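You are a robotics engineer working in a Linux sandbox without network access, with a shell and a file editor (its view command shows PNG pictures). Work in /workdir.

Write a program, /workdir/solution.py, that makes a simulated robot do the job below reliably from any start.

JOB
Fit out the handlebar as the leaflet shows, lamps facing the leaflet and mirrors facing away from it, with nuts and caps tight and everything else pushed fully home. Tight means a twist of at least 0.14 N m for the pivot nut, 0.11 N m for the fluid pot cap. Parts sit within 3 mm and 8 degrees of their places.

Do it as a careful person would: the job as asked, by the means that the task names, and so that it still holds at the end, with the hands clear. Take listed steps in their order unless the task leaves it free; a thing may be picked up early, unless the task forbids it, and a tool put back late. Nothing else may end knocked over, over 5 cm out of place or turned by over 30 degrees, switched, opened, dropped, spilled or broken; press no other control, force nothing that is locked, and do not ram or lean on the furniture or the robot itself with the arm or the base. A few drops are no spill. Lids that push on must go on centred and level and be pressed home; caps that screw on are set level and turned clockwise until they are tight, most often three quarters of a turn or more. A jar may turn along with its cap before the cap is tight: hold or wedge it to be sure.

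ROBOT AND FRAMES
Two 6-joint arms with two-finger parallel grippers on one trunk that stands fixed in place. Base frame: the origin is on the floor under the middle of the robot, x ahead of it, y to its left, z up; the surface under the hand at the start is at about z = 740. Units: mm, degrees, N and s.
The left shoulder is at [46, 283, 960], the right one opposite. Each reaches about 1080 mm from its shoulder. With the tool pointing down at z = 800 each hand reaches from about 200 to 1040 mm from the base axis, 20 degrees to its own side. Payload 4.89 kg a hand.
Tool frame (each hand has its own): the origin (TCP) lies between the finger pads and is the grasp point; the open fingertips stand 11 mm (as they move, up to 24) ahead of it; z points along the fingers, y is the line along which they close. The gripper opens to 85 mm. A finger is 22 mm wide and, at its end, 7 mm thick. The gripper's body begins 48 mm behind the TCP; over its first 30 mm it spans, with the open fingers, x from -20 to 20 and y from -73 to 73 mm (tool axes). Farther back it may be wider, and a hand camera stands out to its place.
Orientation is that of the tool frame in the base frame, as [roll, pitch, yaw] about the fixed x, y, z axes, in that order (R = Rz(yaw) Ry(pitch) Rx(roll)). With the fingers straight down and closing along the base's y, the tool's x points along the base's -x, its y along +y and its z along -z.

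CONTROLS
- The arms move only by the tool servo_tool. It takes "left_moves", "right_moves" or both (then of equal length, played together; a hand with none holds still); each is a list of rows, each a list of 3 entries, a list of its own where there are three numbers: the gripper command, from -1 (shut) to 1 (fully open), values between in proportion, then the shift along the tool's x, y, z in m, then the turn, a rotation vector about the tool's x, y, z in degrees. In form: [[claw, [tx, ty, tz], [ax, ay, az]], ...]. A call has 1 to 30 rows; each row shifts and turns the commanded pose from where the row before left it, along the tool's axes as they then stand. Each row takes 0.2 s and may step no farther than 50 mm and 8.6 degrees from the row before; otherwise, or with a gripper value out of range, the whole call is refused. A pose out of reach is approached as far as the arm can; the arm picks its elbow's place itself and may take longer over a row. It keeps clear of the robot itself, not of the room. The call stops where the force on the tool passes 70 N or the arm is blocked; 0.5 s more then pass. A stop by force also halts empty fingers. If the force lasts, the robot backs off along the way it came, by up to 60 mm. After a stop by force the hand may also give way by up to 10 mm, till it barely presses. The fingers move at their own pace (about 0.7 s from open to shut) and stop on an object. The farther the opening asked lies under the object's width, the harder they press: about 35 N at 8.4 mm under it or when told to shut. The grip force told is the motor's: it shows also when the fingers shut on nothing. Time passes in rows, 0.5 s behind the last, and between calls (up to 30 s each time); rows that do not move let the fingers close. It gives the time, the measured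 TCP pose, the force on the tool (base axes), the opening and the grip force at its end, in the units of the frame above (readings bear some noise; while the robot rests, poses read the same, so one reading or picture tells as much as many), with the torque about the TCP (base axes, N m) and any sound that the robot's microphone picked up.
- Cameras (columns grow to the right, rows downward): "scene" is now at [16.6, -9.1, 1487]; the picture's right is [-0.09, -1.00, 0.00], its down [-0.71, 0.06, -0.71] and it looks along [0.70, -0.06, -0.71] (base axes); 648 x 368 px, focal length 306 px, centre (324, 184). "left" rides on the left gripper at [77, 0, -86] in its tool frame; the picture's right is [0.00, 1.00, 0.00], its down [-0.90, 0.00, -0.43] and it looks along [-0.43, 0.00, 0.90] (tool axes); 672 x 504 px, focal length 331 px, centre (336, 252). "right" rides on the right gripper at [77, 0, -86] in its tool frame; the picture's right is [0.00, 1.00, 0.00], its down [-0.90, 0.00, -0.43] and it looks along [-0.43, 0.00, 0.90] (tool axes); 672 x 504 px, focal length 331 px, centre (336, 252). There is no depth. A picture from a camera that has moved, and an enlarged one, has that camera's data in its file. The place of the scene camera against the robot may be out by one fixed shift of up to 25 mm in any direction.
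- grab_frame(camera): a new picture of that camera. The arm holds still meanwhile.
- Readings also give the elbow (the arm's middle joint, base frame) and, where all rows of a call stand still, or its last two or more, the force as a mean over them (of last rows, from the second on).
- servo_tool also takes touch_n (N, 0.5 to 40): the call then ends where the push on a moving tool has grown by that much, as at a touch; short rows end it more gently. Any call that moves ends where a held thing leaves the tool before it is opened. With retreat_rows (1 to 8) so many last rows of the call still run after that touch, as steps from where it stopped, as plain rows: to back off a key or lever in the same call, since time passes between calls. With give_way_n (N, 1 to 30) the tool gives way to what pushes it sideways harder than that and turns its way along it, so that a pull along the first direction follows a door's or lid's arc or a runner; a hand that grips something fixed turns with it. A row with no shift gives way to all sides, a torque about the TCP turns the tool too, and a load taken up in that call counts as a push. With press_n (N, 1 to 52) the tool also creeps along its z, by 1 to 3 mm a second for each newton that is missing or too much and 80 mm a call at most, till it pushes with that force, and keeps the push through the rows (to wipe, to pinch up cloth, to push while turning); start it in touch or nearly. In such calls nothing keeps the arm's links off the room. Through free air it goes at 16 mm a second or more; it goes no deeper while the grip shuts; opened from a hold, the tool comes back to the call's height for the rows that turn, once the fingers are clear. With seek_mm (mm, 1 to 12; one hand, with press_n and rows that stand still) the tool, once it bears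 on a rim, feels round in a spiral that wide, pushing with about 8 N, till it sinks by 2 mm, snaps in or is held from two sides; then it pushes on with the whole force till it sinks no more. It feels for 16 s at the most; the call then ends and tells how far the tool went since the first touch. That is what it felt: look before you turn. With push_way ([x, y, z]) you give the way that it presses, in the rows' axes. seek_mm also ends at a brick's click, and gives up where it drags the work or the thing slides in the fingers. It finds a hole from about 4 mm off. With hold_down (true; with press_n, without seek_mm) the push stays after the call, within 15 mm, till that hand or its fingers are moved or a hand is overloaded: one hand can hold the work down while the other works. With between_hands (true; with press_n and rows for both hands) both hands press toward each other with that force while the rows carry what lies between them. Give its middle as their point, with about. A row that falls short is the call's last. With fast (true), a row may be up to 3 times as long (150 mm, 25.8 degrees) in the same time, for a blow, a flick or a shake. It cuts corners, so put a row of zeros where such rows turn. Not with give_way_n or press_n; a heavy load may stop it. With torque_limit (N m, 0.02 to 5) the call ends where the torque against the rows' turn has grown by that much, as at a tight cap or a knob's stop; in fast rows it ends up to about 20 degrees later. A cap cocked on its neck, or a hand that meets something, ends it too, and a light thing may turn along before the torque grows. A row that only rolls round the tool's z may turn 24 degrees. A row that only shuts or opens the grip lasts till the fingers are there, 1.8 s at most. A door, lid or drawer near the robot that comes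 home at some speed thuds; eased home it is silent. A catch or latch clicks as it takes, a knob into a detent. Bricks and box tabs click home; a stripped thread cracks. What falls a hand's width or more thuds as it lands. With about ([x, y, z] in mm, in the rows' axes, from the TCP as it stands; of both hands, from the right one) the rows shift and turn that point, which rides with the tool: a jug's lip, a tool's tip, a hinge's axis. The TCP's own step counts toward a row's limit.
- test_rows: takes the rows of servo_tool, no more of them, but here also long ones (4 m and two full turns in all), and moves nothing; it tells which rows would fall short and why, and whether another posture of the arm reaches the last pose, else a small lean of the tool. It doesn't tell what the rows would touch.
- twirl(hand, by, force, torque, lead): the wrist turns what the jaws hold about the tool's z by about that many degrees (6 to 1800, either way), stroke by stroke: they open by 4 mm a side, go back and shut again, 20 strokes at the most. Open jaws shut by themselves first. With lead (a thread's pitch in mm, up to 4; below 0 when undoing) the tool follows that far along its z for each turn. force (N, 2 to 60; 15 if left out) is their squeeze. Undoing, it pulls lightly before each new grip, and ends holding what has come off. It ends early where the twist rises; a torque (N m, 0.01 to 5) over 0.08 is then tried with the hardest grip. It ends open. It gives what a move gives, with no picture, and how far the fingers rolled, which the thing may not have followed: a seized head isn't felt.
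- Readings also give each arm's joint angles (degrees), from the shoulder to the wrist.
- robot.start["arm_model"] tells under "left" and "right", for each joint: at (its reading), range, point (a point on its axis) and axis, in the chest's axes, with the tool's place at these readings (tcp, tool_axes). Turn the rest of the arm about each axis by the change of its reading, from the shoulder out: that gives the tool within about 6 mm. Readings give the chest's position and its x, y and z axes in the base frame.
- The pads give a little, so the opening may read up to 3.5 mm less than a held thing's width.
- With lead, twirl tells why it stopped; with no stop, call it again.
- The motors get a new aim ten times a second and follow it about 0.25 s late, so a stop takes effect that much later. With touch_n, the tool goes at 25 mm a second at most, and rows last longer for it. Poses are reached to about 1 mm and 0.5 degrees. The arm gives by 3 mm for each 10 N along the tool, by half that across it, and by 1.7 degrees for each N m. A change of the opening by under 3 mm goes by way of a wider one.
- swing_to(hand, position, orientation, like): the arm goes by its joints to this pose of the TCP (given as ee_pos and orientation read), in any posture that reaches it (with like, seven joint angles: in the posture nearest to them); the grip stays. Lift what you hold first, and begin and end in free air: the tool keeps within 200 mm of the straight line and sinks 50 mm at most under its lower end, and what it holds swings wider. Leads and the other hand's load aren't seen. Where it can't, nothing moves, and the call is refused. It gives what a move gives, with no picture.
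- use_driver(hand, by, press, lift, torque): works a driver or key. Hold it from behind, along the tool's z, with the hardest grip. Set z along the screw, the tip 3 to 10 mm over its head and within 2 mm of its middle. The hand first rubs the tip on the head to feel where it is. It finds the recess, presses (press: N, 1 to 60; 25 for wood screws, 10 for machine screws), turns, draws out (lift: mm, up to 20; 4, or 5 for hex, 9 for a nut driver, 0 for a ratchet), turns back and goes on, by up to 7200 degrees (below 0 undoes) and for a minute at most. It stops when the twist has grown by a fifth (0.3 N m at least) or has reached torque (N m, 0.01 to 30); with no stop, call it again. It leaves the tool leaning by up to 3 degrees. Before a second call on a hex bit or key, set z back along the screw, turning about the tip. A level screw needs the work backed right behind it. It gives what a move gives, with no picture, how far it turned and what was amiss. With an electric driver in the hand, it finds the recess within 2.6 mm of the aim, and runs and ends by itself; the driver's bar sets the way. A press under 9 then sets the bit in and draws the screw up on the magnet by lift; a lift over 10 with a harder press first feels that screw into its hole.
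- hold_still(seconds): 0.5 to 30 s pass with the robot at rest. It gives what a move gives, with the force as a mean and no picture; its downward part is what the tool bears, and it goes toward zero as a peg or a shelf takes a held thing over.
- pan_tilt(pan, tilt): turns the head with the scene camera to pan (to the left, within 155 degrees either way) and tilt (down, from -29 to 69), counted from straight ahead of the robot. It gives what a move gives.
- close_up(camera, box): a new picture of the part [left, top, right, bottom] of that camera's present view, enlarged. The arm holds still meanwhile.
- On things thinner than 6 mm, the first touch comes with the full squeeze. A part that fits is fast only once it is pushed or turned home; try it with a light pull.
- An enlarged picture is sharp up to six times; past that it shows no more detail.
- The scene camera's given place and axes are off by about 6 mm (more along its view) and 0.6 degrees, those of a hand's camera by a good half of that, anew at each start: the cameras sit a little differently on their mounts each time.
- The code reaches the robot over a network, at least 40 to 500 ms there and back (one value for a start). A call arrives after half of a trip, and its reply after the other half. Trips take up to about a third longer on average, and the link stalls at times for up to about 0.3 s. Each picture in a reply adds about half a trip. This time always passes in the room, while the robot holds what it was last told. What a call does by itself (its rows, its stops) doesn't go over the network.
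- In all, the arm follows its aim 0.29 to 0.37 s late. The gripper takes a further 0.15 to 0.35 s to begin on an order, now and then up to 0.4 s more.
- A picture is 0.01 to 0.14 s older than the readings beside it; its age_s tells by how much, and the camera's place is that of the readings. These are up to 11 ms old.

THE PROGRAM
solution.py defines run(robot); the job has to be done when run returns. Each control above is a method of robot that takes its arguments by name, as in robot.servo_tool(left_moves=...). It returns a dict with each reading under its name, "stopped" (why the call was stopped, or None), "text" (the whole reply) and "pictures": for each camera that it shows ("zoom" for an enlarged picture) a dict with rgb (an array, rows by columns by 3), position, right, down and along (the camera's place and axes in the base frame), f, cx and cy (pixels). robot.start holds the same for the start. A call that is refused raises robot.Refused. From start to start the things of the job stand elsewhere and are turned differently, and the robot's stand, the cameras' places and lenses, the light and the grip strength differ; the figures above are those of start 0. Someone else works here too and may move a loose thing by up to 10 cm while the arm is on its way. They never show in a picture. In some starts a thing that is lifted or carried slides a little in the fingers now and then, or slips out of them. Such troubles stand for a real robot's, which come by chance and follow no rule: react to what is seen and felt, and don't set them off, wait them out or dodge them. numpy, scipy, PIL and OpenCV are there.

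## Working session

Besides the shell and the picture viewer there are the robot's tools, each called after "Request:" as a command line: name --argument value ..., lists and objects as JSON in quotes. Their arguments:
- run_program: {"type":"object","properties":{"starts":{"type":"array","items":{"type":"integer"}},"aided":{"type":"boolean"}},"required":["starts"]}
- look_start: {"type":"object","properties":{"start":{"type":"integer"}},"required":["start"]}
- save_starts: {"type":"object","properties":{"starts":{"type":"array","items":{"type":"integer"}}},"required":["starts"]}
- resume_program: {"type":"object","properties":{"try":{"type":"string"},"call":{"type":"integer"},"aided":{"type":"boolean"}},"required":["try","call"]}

Start 0 reads:
time: 0.0
left_ee_pos: [506.5, 240.5, 1149.6]
left_orientation: [180.0, 0.0, -180.0]
left_force: [0.1, -0.3, 0.3]
left_moment: [-0.01, 0.0, -0.02]
left_finger_gap: 85.4
left_finger_force: 0.0
left_joint angles: [5.7, -4.0, 0.0, 92.9, 88.9, 90.0, 5.7]
left_elbow: [30.7, 416.1, 1386.2]
right_ee_pos: [530.8, -179.6, 1075.8]
right_orientation: [180.0, 0.0, -180.0]
right_force: [0.6, -0.3, 0.1]
right_moment: [0.01, -0.02, 0.0]
right_finger_gap: 85.0
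right_finger_force: 0.1
right_joint angles: [12.3, 3.4, 0.0, 96.4, 99.8, 90.0, 12.3]
right_elbow: [83.8, -405.9, 1383.2]
chest position: [-0.1, -0.0, 960.1]
chest axes: [[1.0, 0.0, 0.0], [0.0, 1.0, 0.0], [0.0, 0.0, 1.0]]
head pan, tilt: [-5.1, 45.1]
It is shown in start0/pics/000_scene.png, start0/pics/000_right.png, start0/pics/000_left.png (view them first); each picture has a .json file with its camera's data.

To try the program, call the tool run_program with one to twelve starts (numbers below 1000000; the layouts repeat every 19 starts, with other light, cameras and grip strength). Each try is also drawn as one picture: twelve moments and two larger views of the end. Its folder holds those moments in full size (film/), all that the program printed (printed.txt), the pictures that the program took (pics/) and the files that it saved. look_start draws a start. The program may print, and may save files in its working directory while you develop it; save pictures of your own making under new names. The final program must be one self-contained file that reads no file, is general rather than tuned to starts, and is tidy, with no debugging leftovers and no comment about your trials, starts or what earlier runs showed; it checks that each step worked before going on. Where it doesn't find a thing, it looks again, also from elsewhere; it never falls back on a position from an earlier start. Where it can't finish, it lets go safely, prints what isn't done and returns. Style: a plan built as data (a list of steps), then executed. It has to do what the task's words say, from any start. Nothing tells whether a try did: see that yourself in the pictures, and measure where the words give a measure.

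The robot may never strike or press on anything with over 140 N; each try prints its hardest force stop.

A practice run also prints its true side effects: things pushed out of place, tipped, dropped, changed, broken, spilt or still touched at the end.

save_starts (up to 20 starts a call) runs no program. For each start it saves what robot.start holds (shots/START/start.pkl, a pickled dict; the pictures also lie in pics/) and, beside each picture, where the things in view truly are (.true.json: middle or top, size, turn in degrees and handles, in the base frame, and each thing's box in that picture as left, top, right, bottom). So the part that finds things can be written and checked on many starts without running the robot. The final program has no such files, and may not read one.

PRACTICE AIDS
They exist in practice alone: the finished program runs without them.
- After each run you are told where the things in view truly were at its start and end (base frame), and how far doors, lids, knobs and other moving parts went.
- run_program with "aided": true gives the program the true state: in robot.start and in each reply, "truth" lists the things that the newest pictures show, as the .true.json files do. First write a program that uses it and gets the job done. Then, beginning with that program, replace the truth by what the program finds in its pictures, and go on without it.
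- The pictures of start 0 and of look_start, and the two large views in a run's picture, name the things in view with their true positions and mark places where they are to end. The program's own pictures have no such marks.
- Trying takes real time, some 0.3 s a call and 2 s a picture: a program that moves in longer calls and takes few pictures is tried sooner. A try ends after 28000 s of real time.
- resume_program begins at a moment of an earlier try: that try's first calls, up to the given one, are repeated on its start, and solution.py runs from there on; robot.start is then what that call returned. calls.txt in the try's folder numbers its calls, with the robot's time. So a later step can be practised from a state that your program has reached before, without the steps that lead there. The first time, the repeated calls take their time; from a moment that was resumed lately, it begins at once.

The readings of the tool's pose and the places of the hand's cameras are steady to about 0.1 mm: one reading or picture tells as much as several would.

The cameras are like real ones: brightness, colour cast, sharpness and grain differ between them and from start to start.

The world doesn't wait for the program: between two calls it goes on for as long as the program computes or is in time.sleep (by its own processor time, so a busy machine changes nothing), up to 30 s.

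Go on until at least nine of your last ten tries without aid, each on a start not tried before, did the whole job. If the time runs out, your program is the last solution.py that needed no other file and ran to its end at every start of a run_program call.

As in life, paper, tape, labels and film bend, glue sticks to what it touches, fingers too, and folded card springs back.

```bash
cd /workdir; ls -laR . | head -50; cat start0/pics/*.json
```

```text
.:
total 16
drwxr-xr-x  4 agent agent 4096 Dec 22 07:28 .
drwxr-xr-x 22 root  root  4096 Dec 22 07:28 ..
drwxr-xr-x  2 agent agent 4096 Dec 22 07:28 pics
drwxr-xr-x  3 agent agent 4096 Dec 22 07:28 start0

./pics:
total 8
drwxr-xr-x 2 agent agent 4096 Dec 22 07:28 .
drwxr-xr-x 4 agent agent 4096 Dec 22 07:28 ..

./start0:
total 12
drwxr-xr-x 3 agent agent 4096 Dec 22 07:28 .
drwxr-xr-x 4 agent agent 4096 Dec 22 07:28 ..
drwxr-xr-x 2 agent agent 4096 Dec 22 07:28 pics

./start0/pics:
total 1216
drwxr-xr-x 2 agent agent   4096 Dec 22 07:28 .
drwxr-xr-x 3 agent agent   4096 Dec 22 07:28 ..
-rw-r--r-- 1 agent agent    190 Jan  1  1970 000_left.json
-rw-r--r-- 1 agent agent 455841 Jan  1  1970 000_left.png
-rw-r--r-- 1 agent agent    192 Jan  1  1970 000_right.json
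-rw-r--r-- 1 agent agent 407409 Jan  1  1970 000_right.png
-rw-r--r-- 1 agent agent    194 Jan  1  1970 000_scene.json
-rw-r--r-- 1 agent agent 353524 Jan  1  1970 000_scene.png
{"position": [429.3, 239.9, 1235.7], "right": [-0.0005, 1.0, -0.0001], "down": [0.9029, 0.0004, 0.43], "along": [0.43, 0.0002, -0.9029], "f": 331.4, "cx": 336.0, "cy": 252.0, "age_s": 0.044}{"position": [453.9, -178.7, 1161.7], "right": [-0.0006, 1.0, 0.0001], "down": [0.903, 0.0005, 0.4296], "along": [0.4296, 0.0003, -0.903], "f": 331.4, "cx": 336.0, "cy": 252.0, "age_s": 0.024}{"position": [16.6, -9.1, 1487.0], "right": [-0.0884, -0.9961, 0.0], "down": [-0.7057, 0.0626, -0.7058], "along": [0.703, -0.0624, -0.7084], "f": 306.2, "cx": 324.0, "cy": 184.0, "age_s": 0.048}
```

View /workdir/start0/pics/000_scene.png

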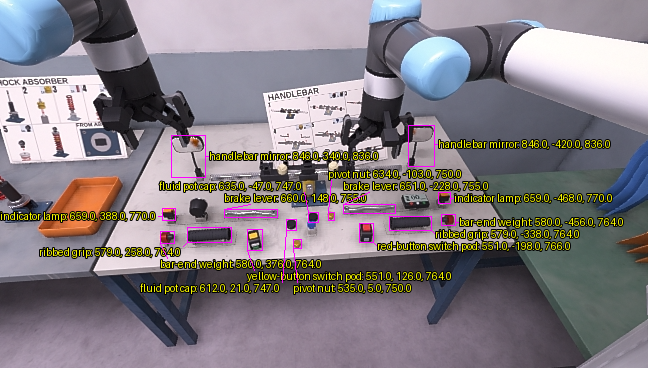

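View /workdir/start0/pics/000_right.png

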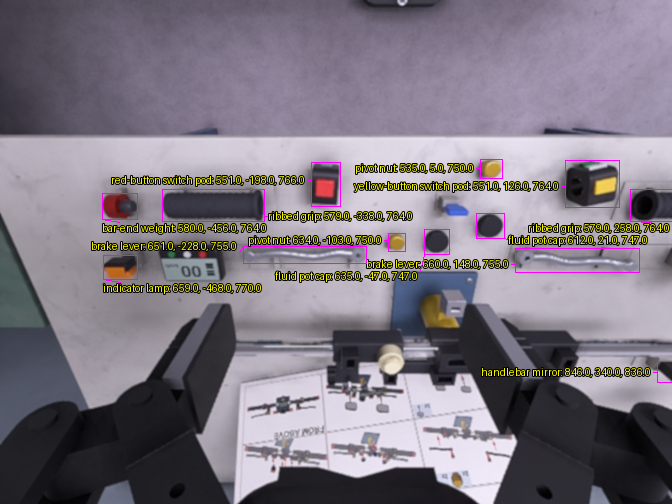

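View /workdir/start0/pics/000_left.png

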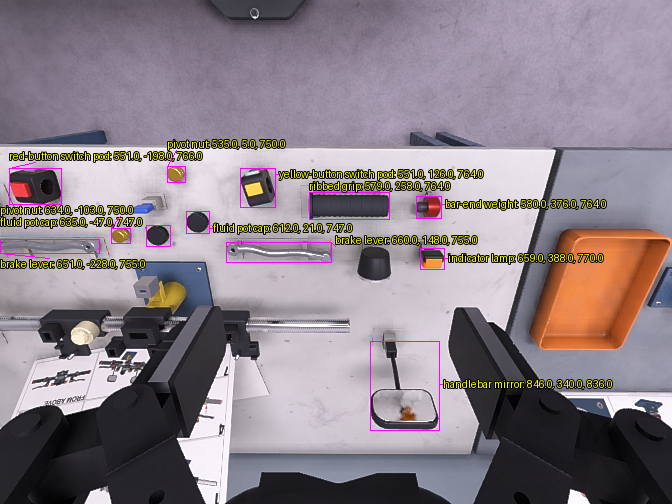

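Request:
save_starts --starts '[0,1,2,3,4,5,6,7,8,9,10,11,12,13,14,15,16,17,18]'

```text
shots/0: start.pkl, pics/000_scene.true.json, pics/000_right.true.json, pics/000_left.true.json
shots/1: start.pkl, pics/000_scene.true.json, pics/000_right.true.json, pics/000_left.true.json
shots/2: start.pkl, pics/000_scene.true.json, pics/000_right.true.json, pics/000_left.true.json
shots/3: start.pkl, pics/000_scene.true.json, pics/000_right.true.json, pics/000_left.true.json
shots/4: start.pkl, pics/000_scene.true.json, pics/000_right.true.json, pics/000_left.true.json
shots/5: start.pkl, pics/000_scene.true.json, pics/000_right.true.json, pics/000_left.true.json
shots/6: start.pkl, pics/000_scene.true.json, pics/000_right.true.json, pics/000_left.true.json
shots/7: start.pkl, pics/000_scene.true.json, pics/000_right.true.json, pics/000_left.true.json
shots/8: start.pkl, pics/000_scene.true.json, pics/000_right.true.json, pics/000_left.true.json
shots/9: start.pkl, pics/000_scene.true.json, pics/000_right.true.json, pics/000_left.true.json
shots/10: start.pkl, pics/000_scene.true.json, pics/000_right.true.json, pics/000_left.true.json
shots/11: start.pkl, pics/000_scene.true.json, pics/000_right.true.json, pics/000_left.true.json
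shots/12: start.pkl, pics/000_scene.true.json, pics/000_right.true.json, pics/000_left.true.json
shots/13: start.pkl, pics/000_scene.true.json, pics/000_right.true.json, pics/000_left.true.json
shots/14: start.pkl, pics/000_scene.true.json, pics/000_right.true.json, pics/000_left.true.json
shots/15: start.pkl, pics/000_scene.true.json, pics/000_right.true.json, pics/000_left.true.json
shots/16: start.pkl, pics/000_scene.true.json, pics/000_right.true.json, pics/000_left.true.json
shots/17: start.pkl, pics/000_scene.true.json, pics/000_right.true.json, pics/000_left.true.json
shots/18: start.pkl, pics/000_scene.true.json, pics/000_right.true.json, pics/000_left.true.json
```

Request:
look_start --start 1

```text
time: 0.0
left_ee_pos: [516.1, 345.1, 1086.3]
left_orientation: [180.0, 0.0, -180.0]
left_force: [0.1, -0.3, 0.1]
left_moment: [-0.01, -0.04, 0.01]
left_finger_gap: 85.2
left_finger_force: 0.1
left_joint angles: [-7.5, -6.2, 0.0, 104.2, 98.0, 90.0, -7.5]
left_elbow: [17.1, 404.1, 1383.8]
right_ee_pos: [656.4, -239.1, 1081.5]
right_orientation: [180.0, 0.0, -180.0]
right_force: [0.1, 0.4, -0.3]
right_moment: [-0.01, 0.03, -0.01]
right_finger_gap: 85.2
right_finger_force: 0.0
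right_joint angles: [4.5, 16.3, 0.0, 80.2, 96.5, 90.0, 4.5]
right_elbow: [173.9, -405.8, 1366.4]
chest position: [0.1, -0.1, 959.9]
chest axes: [[1.0, 0.0, 0.0], [0.0, 1.0, 0.0], [0.0, 0.0, 1.0]]
head pan, tilt: [-3.1, 44.7]
pictures: runs/002_start1/pics/000_scene.png, runs/002_start1/pics/000_right.png, runs/002_start1/pics/000_left.png
```

```bash
cd /workdir; ls -R runs | head; ls shots/0 shots/0/pics; cat shots/0/pics/000_scene.true.json; echo; nproc; python3 -c "
import pickle
d=pickle.load(open('shots/0/start.pkl','rb'))
for k,v in d.items():
    print(k, v if k!='pictures' else list(v))
"
```

```text
runs:
002_start1

runs/002_start1:
pics

runs/002_start1/pics:
000_left.json
000_left.png
000_right.json
shots/0:
pics
start.pkl

shots/0/pics:
000_left.json
000_left.png
000_left.true.json
000_right.json
000_right.png
000_right.true.json
000_scene.json
000_scene.png
000_scene.true.json
{"time_s": 0.0, "things": [{"name": "ribbed grip", "centre": [579.0, 258.0, 764.0], "size": [40.0, 40.0, 116.0], "yaw": 180.0, "tilt": 90, "foot_top_z": [742.0, 785.0], "box": [187, 227, 231, 242]}, {"name": "brake lever", "centre": [660.0, 148.0, 755.0], "size": [166.0, 32.0, 12.0], "yaw": 90.0, "tilt": 180, "foot_top_z": [749.0, 761.0], "box": [224, 209, 277, 217]}, {"name": "ribbed grip", "centre": [579.0, -338.0, 764.0], "size": [40.0, 40.0, 116.0], "yaw": 0.0, "tilt": 90, "foot_top_z": [742.0, 785.0], "box": [389, 216, 431, 230]}, {"name": "brake lever", "centre": [651.0, -228.0, 755.0], "size": [166.0, 32.0, 12.0], "yaw": -94.0, "tilt": 0, "foot_top_z": [749.0, 761.0], "box": [343, 204, 395, 213]}, {"name": "bar-end weight", "centre": [580.0, 376.0, 764.0], "size": [32.0, 32.0, 33.0], "yaw": -180.0, "tilt": 93, "foot_top_z": [747.0, 781.0], "box": [160, 231, 174, 243]}, {"name":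 "yellow-button switch pod", "centre": [551.0, 126.0, 764.0], "size": [48.0, 48.0, 32.0], "yaw": -167.0, "tilt": 90, "foot_top_z": [740.0, 788.0], "box": [247, 229, 262, 250]}, {"name": "bar-end weight", "centre": [580.0, -456.0, 764.0], "size": [32.0, 32.0, 33.0], "yaw": 0.0, "tilt": 93, "foot_top_z": [747.0, 781.0], "box": [441, 214, 455, 225]}, {"name": "red-button switch pod", "centre": [551.0, -198.0, 766.0], "size": [47.0, 52.0, 32.0], "yaw": -4.0, "tilt": 90, "foot_top_z": [740.0, 792.0], "box": [359, 223, 373, 242]}, {"name": "handlebar mirror", "centre": [846.0, 340.0, 836.0], "size": [96.0, 20.0, 180.0], "yaw": -90.0, "tilt": 0, "foot_top_z": [746.0, 926.0], "box": [171, 135, 205, 177]}, {"name": "pivot nut", "centre": [535.0, 5.0, 750.0], "size": [21.0, 21.0, 20.0], "yaw": -73.0, "tilt": 0, "foot_top_z": [740.0, 760.0], "box": [293, 239, 301, 248]}, {"name": "fluid pot cap", "centre": [635.0, -47.0, 747.0], "size": [31.0, 31.0, 14.0], "yaw": -87.0, "tilt": 0, "foot_top_z": [740.0, 754.0], "box": [308, 212, 318, 222]}, {"name": "indicator lamp", "centre": [659.0, 388.0, 770.0], "size": [32.0, 24.0, 48.0], "yaw": -90.0, "tilt": 0, "foot_top_z": [746.0, 794.0], "box": [162, 208, 175, 220]}, {"name": "handlebar mirror", "centre": [846.0, -420.0, 836.0], "size": [96.0, 20.0, 180.0], "yaw": -90.0, "tilt": 0, "foot_top_z": [746.0, 926.0], "box": [408, 125, 434, 166]}, {"name": "pivot nut", "centre": [634.0, -103.0, 750.0], "size": [21.0, 21.0, 20.0], "yaw": -88.0, "tilt": 0, "foot_top_z": [740.0, 760.0], "box": [328, 212, 334, 220]}, {"name": "fluid pot cap", "centre": [612.0, 21.0, 747.0], "size": [31.0, 31.0, 14.0], "yaw": -64.0, "tilt": 0, "foot_top_z": [740.0, 754.0], "box": [286, 219, 296, 230]}, {"name": "indicator lamp", "centre": [659.0, -468.0, 770.0], "size":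 [32.0, 24.0, 48.0], "yaw": -90.0, "tilt": 0, "foot_top_z": [746.0, 794.0], "box": [438, 192, 450, 203]}]}
2
stopped None
text time: 0.0
left_ee_pos: [506.5, 240.5, 1149.6]
left_orientation: [180.0, 0.0, -180.0]
left_force: [0.1, -0.3, 0.3]
left_moment: [-0.01, 0.0, -0.02]
left_finger_gap: 85.4
left_finger_force: 0.0
left_joint angles: [5.7, -4.0, 0.0, 92.9, 88.9, 90.0, 5.7]
left_elbow: [30.7, 416.1, 1386.2]
right_ee_pos: [530.8, -179.6, 1075.8]
right_orientation: [180.0, 0.0, -180.0]
right_force: [0.6, -0.3, 0.1]
right_moment: [0.01, -0.02, 0.0]
right_finger_gap: 85.0
right_finger_force: 0.1
right_joint angles: [12.3, 3.4, 0.0, 96.4, 99.8, 90.0, 12.3]
right_elbow: [83.8, -405.9, 1383.2]
chest position: [-0.1, -0.0, 960.1]
chest axes: [[1.0, 0.0, 0.0], [0.0, 1.0, 0.0], [0.0, 0.0, 1.0]]
head pan, tilt: [-5.1, 45.1]
time 0.0
left_ee_pos [506.5, 240.5, 1149.6]
left_orientation [180.0, 0.0, -180.0]
left_force [0.1, -0.3, 0.3]
left_moment [-0.01, 0.0, -0.02]
left_finger_gap 85.4
left_finger_force 0.0
left_joint angles [5.7, -4.0, 0.0, 92.9, 88.9, 90.0, 5.7]
left_elbow [30.7, 416.1, 1386.2]
right_ee_pos [530.8, -179.6, 1075.8]
right_orientation [180.0, 0.0, -180.0]
right_force [0.6, -0.3, 0.1]
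right_moment [0.01, -0.02, 0.0]
right_finger_gap 85.0
right_finger_force 0.1
right_joint angles [12.3, 3.4, 0.0, 96.4, 99.8, 90.0, 12.3]
right_elbow [83.8, -405.9, 1383.2]
chest position [-0.1, -0.0, 960.1]
chest axes [[1.0, 0.0, 0.0], [0.0, 1.0, 0.0], [0.0, 0.0, 1.0]]
head pan, tilt [-5.1, 45.1]
pictures ['scene', 'right', 'left']
arm_model {'left': {'at': [5.74, -4.03, 0.0, 92.88, 88.86, 90.0, 5.74], 'range': [[-170.0, 170.0], [-95.0, 112.0], [0.0, 0.0], [2.0, 164.0], [-66.0, 273.0], [-170.0, 170.0], [-175.0, 175.0]], 'point': [[60.0, 420.0, 0.0], [46.2, 282.7, 0.0], [46.2, 282.7, 0.0], [29.6, 416.0, 424.0], [419.6, 376.8, 431.8], [406.9, 250.4, 431.8], [506.4, 240.4, 331.8]], 'axis': [[0.0, 0.0, -1.0], [0.1001, 0.995, 0.0], [0.0, 0.0, 0.0], [0.1001, 0.995, 0.0], [-0.1001, -0.995, 0.0], [0.995, -0.1001, 0.0], [0.0, 0.0001, 1.0]], 'slides': [False, False, False, False, False, False, False], 'tcp': [506.4, 240.4, 189.7], 'tool_axes': [[-1.0, 0.0, 0.0], [0.0, 1.0, -0.0001], [0.0, -0.0001, -1.0]]}, 'right': {'at': [12.35, 3.39, 0.0, 96.36, 99.75, 90.0, 12.35], 'range': [[-170.0, 170.0], [-95.0, 112.0], [0.0, 0.0], [2.0, 164.0], [-66.0, 273.0], [-170.0, 170.0], [-175.0, 175.0]], 'point': [[60.0, -420.0, 0.0], [30.5, -285.2, 0.0], [30.5, -285.2, 0.0], [83.0, -407.8, 424.3], [460.4, -325.2, 357.8], [433.3, -201.1, 357.8], [531.0, -179.7, 257.8]], 'axis': [[0.0, 0.0, 1.0], [-0.2138, 0.9769, 0.0], [0.0, 0.0, 0.0], [-0.2138, 0.9769, 0.0], [0.2138, -0.9769, 0.0], [-0.9769, -0.2138, 0.0], [0.0, 0.0, -1.0]], 'slides': [False, False, False, False, False, False, False], 'tcp': [531.0, -179.7, 115.8], 'tool_axes': [[-1.0, 0.0, 0.0], [0.0, 1.0, 0.0], [0.0, 0.0, -1.0]]}}
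```

View /workdir/runs/002_start1/pics/000_scene.png

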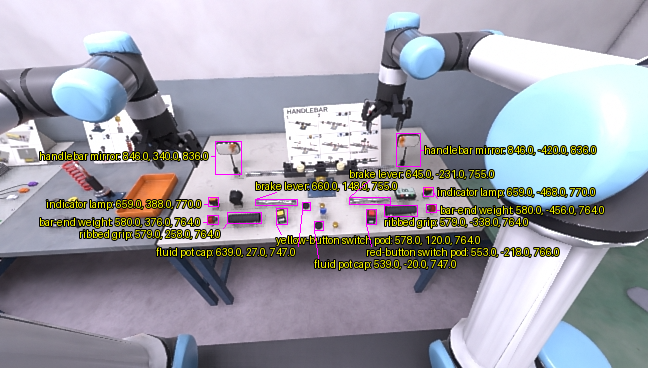

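View /workdir/runs/002_start1/pics/000_right.png

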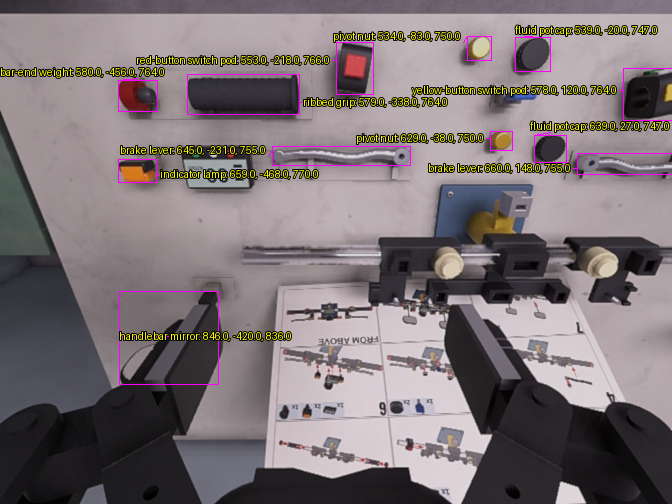

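```bash
cd /workdir; cat > solution.py <<'EOF'
import numpy as np
def run(robot):
    print({k:v for k,v in robot.start.items() if k in ('truth',)})
    r=robot.swing_to(hand='left', position=[500,450,1100], orientation=[180,0,180])
    r=robot.swing_to(hand='right', position=[500,-520,1100], orientation=[180,0,180])
    print(r['text'])
    r=robot.pan_tilt(pan=-3,tilt=38)
    r=robot.grab_frame(camera='scene')
    print(r.keys(), r['text'])
    print({k:v for k,v in r['pictures']['scene'].items() if k!='rgb'})
    for box in ([250,100,400,220],[255,110,325,160],[315,110,385,160],[255,150,325,200],[315,150,385,200],[200,170,440,300]):
        r=robot.close_up(camera='scene',box=box)
        print({k:v for k,v in r['pictures']['zoom'].items() if k!='rgb'}, r['pictures']['zoom']['rgb'].shape)
EOF
```

```text
(no output)
```

Request:
run_program --starts '[0]' --aided true

```text
start 0: the program ran to its end; ended at 9 s after 10 calls; force stops 0; side effects: none; picture: runs/003_start0/film.png
truly, at the start (base frame, mm): ribbed grip middle [579.0, 258.0, 764.0], turned 180.0 degrees; brake lever middle [660.0, 148.0, 755.0], turned 90.0 degrees; ribbed grip middle [579.0, -338.0, 764.0], turned 0.0 degrees; brake lever middle [651.0, -228.0, 755.0], turned -94.0 degrees; bar-end weight middle [580.0, 376.0, 764.0], turned -180.0 degrees; yellow-button switch pod middle [551.0, 126.0, 764.0], turned -167.0 degrees; bar-end weight middle [580.0, -456.0, 764.0], turned 0.0 degrees; red-button switch pod middle [551.0, -198.0, 766.0], turned -4.0 degrees; handlebar mirror middle [846.0, 340.0, 836.0], turned -90.0 degrees; pivot nut middle [535.0, 5.0, 750.0], turned -73.0 degrees; fluid pot cap middle [635.0, -47.0, 747.0], turned -87.0 degrees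; indicator lamp middle [659.0, 388.0, 770.0], turned -90.0 degrees; handlebar mirror middle [846.0, -420.0, 836.0], turned -90.0 degrees; pivot nut middle [634.0, -103.0, 750.0], turned -88.0 degrees; fluid pot cap middle [612.0, 21.0, 747.0], turned -64.0 degrees; indicator lamp middle [659.0, -468.0, 770.0], turned -90.0 degrees
truly, at the end (base frame, mm): ribbed grip middle [579.0, 258.0, 764.0], turned 180.0 degrees; brake lever middle [660.0, 148.0, 755.0], turned 90.0 degrees; ribbed grip middle [579.0, -338.0, 764.0], turned 0.0 degrees; brake lever middle [651.0, -228.0, 755.0], turned -94.0 degrees; bar-end weight middle [580.0, 376.0, 764.0], turned -180.0 degrees; yellow-button switch pod middle [551.0, 126.0, 764.0], turned -167.0 degrees; bar-end weight middle [580.0, -456.0, 764.0], turned 0.0 degrees; red-button switch pod middle [551.0, -198.0, 766.0], turned -4.0 degrees; handlebar mirror middle [846.0, 340.0, 836.0], turned -90.0 degrees; pivot nut middle [535.0, 5.0, 750.0], turned -73.0 degrees; fluid pot cap middle [635.0, -47.0, 747.0], turned -87.0 degrees; indicator lamp middle [659.0, 388.0, 770.0], turned -90.0 degrees; handlebar mirror middle [846.0, -420.0, 836.0], turned -90.0 degrees; pivot nut middle [634.0, -103.0, 750.0], turned -88.0 degrees; fluid pot cap middle [612.0, 21.0, 747.0], turned -64.0 degrees; indicator lamp middle [659.0, -468.0, 770.0], turned -90.0 degrees

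left_ee_pos: [500.6, 449.4, 1100.2]
left_orientation: [180.0, 0.0, -180.0]
left_force: [0.3, -0.5, 0.3]
left_moment: [-0.01, -0.01, 0.03]
left_finger_gap: 85.4
left_finger_force: 0.0
left_joint angles: [-21.5, -9.4, 0.0, 104.8, 95.4, 90.0, -21.5]
left_elbow: [-2.8, 387.6, 1378.1]
right_ee_pos: [499.7, -520.3, 1099.9]
right_orientation: [179.9, 0.0, -180.0]
right_force: [0.5, 0.0, 0.4]
right_moment: [0.02, -0.02, -0.01]
right_finger_gap: 85.0
right_finger_force: 0.2
right_joint angles: [-30.2, -8.0, 0.0, 103.7, 95.6, 89.9, -30.1]
right_elbow: [11.9, -383.2, 1380.7]
chest position: [-0.1, -0.0, 960.1]
chest axes: [[1.0, -0.0001, 0.0], [0.0001, 1.0, 0.0], [0.0, 0.0, 1.0]]
head pan, tilt: [-5.1, 45.1]
dict_keys(['stopped', 'text', 'taken', 'truth', 'pictures']) taken
{'position': array([  24.4,   -5.9, 1500.2]), 'right': array([-0.0533, -0.9986,  0.    ]), 'down': array([-0.6155,  0.0329, -0.7875]), 'along': array([ 0.7863, -0.042 , -0.6164]), 'f': 306.2, 'cx': 324.0, 'cy': 184.0, 'age_s': 0.043}
{'position': array([  24.4,   -5.9, 1500.2]), 'right': array([-0.0533, -0.9986,  0.    ]), 'down': array([-0.6155,  0.0329, -0.7875]), 'along': array([ 0.7863, -0.042 , -0.6164]), 'f': 938.9, 'cx': 320.9, 'cy': 257.6, 'age_s': 0.022} (368, 648, 3)
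{'position': array([  24.4,   -5.9, 1500.2]), 'right': array([-0.0533, -0.9986,  0.    ]), 'down': array([-0.6155,  0.0329, -0.7875]), 'along': array([ 0.7863, -0.042 , -0.6164]), 'f': 2253.4, 'cx': 574.2, 'cy': 544.6, 'age_s': 0.034} (368, 648, 3)
{'position': array([  24.4,   -5.9, 1500.2]), 'right': array([-0.0533, -0.9986,  0.    ]), 'down': array([-0.6155,  0.0329, -0.7875]), 'along': array([ 0.7863, -0.042 , -0.6164]), 'f': 2253.4, 'cx': 132.6, 'cy': 544.6, 'age_s': 0.036} (368, 648, 3)
{'position': array([  24.4,   -5.9, 1500.2]), 'right': array([-0.0533, -0.9986,  0.    ]), 'down': array([-0.6155,  0.0329, -0.7875]), 'along': array([ 0.7863, -0.042 , -0.6164]), 'f': 2253.4, 'cx': 574.2, 'cy': 250.2, 'age_s': 0.048} (368, 648, 3)
{'position': array([  24.4,   -5.9, 1500.2]), 'right': array([-0.0533, -0.9986,  0.    ]), 'down': array([-0.6155,  0.0329, -0.7875]), 'along': array([ 0.7863, -0.042 , -0.6164]), 'f': 2253.4, 'cx': 132.6, 'cy': 250.2, 'age_s': 0.027} (368, 648, 3)
{'position': array([  24.4,   -5.9, 1500.2]), 'right': array([-0.0533, -0.9986,  0.    ]), 'down': array([-0.6155,  0.0329, -0.7875]), 'along': array([ 0.7863, -0.042 , -0.6164]), 'f': 826.6, 'cx': 334.8, 'cy': 46.3, 'age_s': 0.039} (368, 648, 3)
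```

```bash
cd /workdir; ls -R runs/003_start0; cat runs/003_start0/calls.txt; cat runs/003_start0/printed.txt | head -c 6000
```

```text
runs/003_start0:
calls.txt
film
film.png
pics
printed.txt
solution.py

runs/003_start0/film:
00_0s.png
01_0s.png
02_5s.png
03_5s.png
04_5s.png
05_5s.png
06_6s.png
07_6s.png
08_6s.png
09_6s.png
10_9s.png
11_9s.png

runs/003_start0/pics:
000_left.json
000_left.png
000_right.json
000_right.png
000_scene.json
000_scene.png
005_scene.json
005_scene.png
006_zoom.json
006_zoom.png
007_zoom.json
007_zoom.png
008_zoom.json
008_zoom.png
009_zoom.json
009_zoom.png
010_zoom.json
010_zoom.png
011_zoom.json
011_zoom.png
1 1.7 s swing_to
2 3.9 s swing_to
3 5.3 s pan_tilt
4 5.6 s grab_frame
5 6.1 s close_up
6 6.6 s close_up
7 7.0 s close_up
8 7.5 s close_up
9 8.0 s close_up
10 8.5 s close_up
{'truth': [{'name': 'ribbed grip', 'centre': [579.0, 258.0, 764.0], 'size': [40.0, 40.0, 116.0], 'yaw': 180.0, 'tilt': 90, 'foot_top_z': [742.0, 785.0]}, {'name': 'brake lever', 'centre': [660.0, 148.0, 755.0], 'size': [166.0, 32.0, 12.0], 'yaw': 90.0, 'tilt': 180, 'foot_top_z': [749.0, 761.0]}, {'name': 'ribbed grip', 'centre': [579.0, -338.0, 764.0], 'size': [40.0, 40.0, 116.0], 'yaw': 0.0, 'tilt': 90, 'foot_top_z': [742.0, 785.0]}, {'name': 'brake lever', 'centre': [651.0, -228.0, 755.0], 'size': [166.0, 32.0, 12.0], 'yaw': -94.0, 'tilt': 0, 'foot_top_z': [749.0, 761.0]}, {'name': 'bar-end weight', 'centre': [580.0, 376.0, 764.0], 'size': [32.0, 32.0, 33.0], 'yaw': -180.0, 'tilt': 93, 'foot_top_z': [747.0, 781.0]}, {'name': 'yellow-button switch pod', 'centre': [551.0, 126.0, 764.0], 'size': [48.0, 48.0, 32.0], 'yaw': -167.0, 'tilt': 90, 'foot_top_z': [740.0, 788.0]}, {'name': 'bar-end weight', 'centre': [580.0, -456.0, 764.0], 'size': [32.0, 32.0, 33.0], 'yaw':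 0.0, 'tilt': 93, 'foot_top_z': [747.0, 781.0]}, {'name': 'red-button switch pod', 'centre': [551.0, -198.0, 766.0], 'size': [47.0, 52.0, 32.0], 'yaw': -4.0, 'tilt': 90, 'foot_top_z': [740.0, 792.0]}, {'name': 'handlebar mirror', 'centre': [846.0, 340.0, 836.0], 'size': [96.0, 20.0, 180.0], 'yaw': -90.0, 'tilt': 0, 'foot_top_z': [746.0, 926.0]}, {'name': 'pivot nut', 'centre': [535.0, 5.0, 750.0], 'size': [21.0, 21.0, 20.0], 'yaw': -73.0, 'tilt': 0, 'foot_top_z': [740.0, 760.0]}, {'name': 'fluid pot cap', 'centre': [635.0, -47.0, 747.0], 'size': [31.0, 31.0, 14.0], 'yaw': -87.0, 'tilt': 0, 'foot_top_z': [740.0, 754.0]}, {'name': 'indicator lamp', 'centre': [659.0, 388.0, 770.0], 'size': [32.0, 24.0, 48.0], 'yaw': -90.0, 'tilt': 0, 'foot_top_z': [746.0, 794.0]}, {'name': 'handlebar mirror', 'centre': [846.0, -420.0, 836.0], 'size': [96.0, 20.0, 180.0], 'yaw': -90.0, 'tilt': 0, 'foot_top_z': [746.0, 926.0]}, {'name': 'pivot nut', 'centre': [634.0, -103.0, 750.0], 'size': [21.0, 21.0, 20.0], 'yaw': -88.0, 'tilt': 0, 'foot_top_z': [740.0, 760.0]}, {'name': 'fluid pot cap', 'centre': [612.0, 21.0, 747.0], 'size': [31.0, 31.0, 14.0], 'yaw': -64.0, 'tilt': 0, 'foot_top_z': [740.0, 754.0]}, {'name': 'indicator lamp', 'centre': [659.0, -468.0, 770.0], 'size': [32.0, 24.0, 48.0], 'yaw': -90.0, 'tilt': 0, 'foot_top_z': [746.0, 794.0]}]}
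time: 3.9
left_ee_pos: [500.6, 449.4, 1100.2]
left_orientation: [180.0, 0.0, -180.0]
left_force: [0.3, -0.5, 0.3]
left_moment: [-0.01, -0.01, 0.03]
left_finger_gap: 85.4
left_finger_force: 0.0
left_joint angles: [-21.5, -9.4, 0.0, 104.8, 95.4, 90.0, -21.5]
left_elbow: [-2.8, 387.6, 1378.1]
right_ee_pos: [499.7, -520.3, 1099.9]
right_orientation: [179.9, 0.0, -180.0]
right_force: [0.5, 0.0, 0.4]
right_moment: [0.02, -0.02, -0.01]
right_finger_gap: 85.0
right_finger_force: 0.2
right_joint angles: [-30.2, -8.0, 0.0, 103.7, 95.6, 89.9, -30.1]
right_elbow: [11.9, -383.2, 1380.7]
chest position: [-0.1, -0.0, 960.1]
chest axes: [[1.0, -0.0001, 0.0], [0.0001, 1.0, 0.0], [0.0, 0.0, 1.0]]
head pan, tilt: [-5.1, 45.1]
dict_keys(['stopped', 'text', 'taken', 'truth', 'pictures']) taken
{'position': array([  24.4,   -5.9, 1500.2]), 'right': array([-0.0533, -0.9986,  0.    ]), 'down': array([-0.6155,  0.0329, -0.7875]), 'along': array([ 0.7863, -0.042 , -0.6164]), 'f': 306.2, 'cx': 324.0, 'cy': 184.0, 'age_s': 0.043}
{'position': array([  24.4,   -5.9, 1500.2]), 'right': array([-0.0533, -0.9986,  0.    ]), 'down': array([-0.6155,  0.0329, -0.7875]), 'along': array([ 0.7863, -0.042 , -0.6164]), 'f': 938.9, 'cx': 320.9, 'cy': 257.6, 'age_s': 0.022} (368, 648, 3)
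{'position': array([  24.4,   -5.9, 1500.2]), 'right': array([-0.0533, -0.9986,  0.    ]), 'down': array([-0.6155,  0.0329, -0.7875]), 'along': array([ 0.7863, -0.042 , -0.6164]), 'f': 2253.4, 'cx': 574.2, 'cy': 544.6, 'age_s': 0.034} (368, 648, 3)
{'position': array([  24.4,   -5.9, 1500.2]), 'right': array([-0.0533, -0.9986,  0.    ]), 'down': array([-0.6155,  0.0329, -0.7875]), 'along': array([ 0.7863, -0.042 , -0.6164]), 'f': 2253.4, 'cx': 132.6, 'cy': 544.6, 'age_s': 0.036} (368, 648, 3)
{'position': array([  24.4,   -5.9, 1500.2]), 'right': array([-0.0533, -0.9986,  0.    ]), 'down': array([-0.6155,  0.0329, -0.7875]), 'along': array([ 0.7863, -0.042 , -0.6164]), 'f': 2253.4, 'cx': 574.2, 'cy': 250.2, 'age_s': 0.048} (368, 648, 3)
{'position': array([  24.4,   -5.9, 1500.2]), 'right': array([-0.0533, -0.9986,  0.    ]), 'down': array([-0.6155,  0.0329, -0.7875]), 'along': array([ 0.7863, -0.042 , -0.6164]), 'f': 2253.4, 'cx': 132.6, 'cy': 250.2, 'age_s': 0.027} (368, 648, 3)
{'position': array([  24.4,   -5.9, 1500.2]), 'right': array([-0.0533, -0.9986,  0.    ]), 'down': array([-0.6155,  0.0329, -0.7875]), 'along': array([ 0.7863, -0.042 , -0.6164]), 'f': 826.6, 'cx': 334.8, 'cy': 46.3, 'age_s': 0.039} (368, 648, 3)
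```

View /workdir/runs/003_start0/film.png

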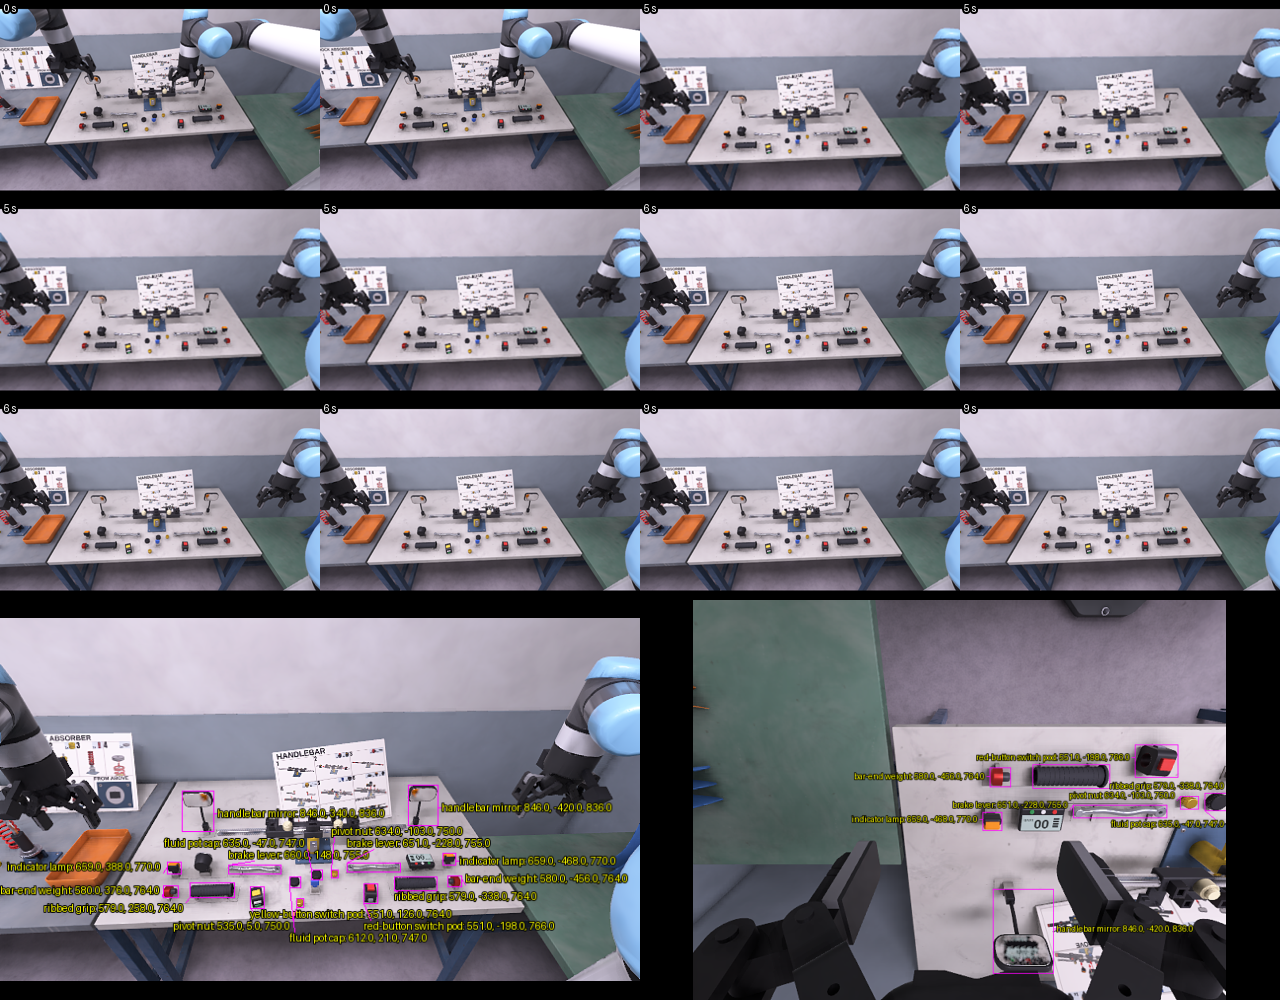

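```bash
cd /workdir; cat > mont.py <<'EOF'
import sys
from PIL import Image, ImageDraw
def mont(files,out,cols=2,scale=1.0):
    ims=[Image.open(f).convert('RGB') for f in files]
    ims=[i.resize((int(i.width*scale),int(i.height*scale)),Image.LANCZOS) for i in ims]
    w=max(i.width for i in ims);h=max(i.height for i in ims)
    rows=(len(ims)+cols-1)//cols
    M=Image.new('RGB',(w*cols,h*rows))
    for k,i in enumerate(ims):
        M.paste(i,((k%cols)*w,(k//cols)*h))
        ImageDraw.Draw(M).text(((k%cols)*w+3,(k//cols)*h+3),'/'.join(files[k].split('/')[-3:]),fill=(255,255,0))
    M.save(out)
if __name__=='__main__':
    mont(sys.argv[4:],sys.argv[1],int(sys.argv[2]),float(sys.argv[3]))
EOF
python3 mont.py /tmp/m.png 2 1 runs/003_start0/pics/*zoom.png
```

```text
(no output)
```

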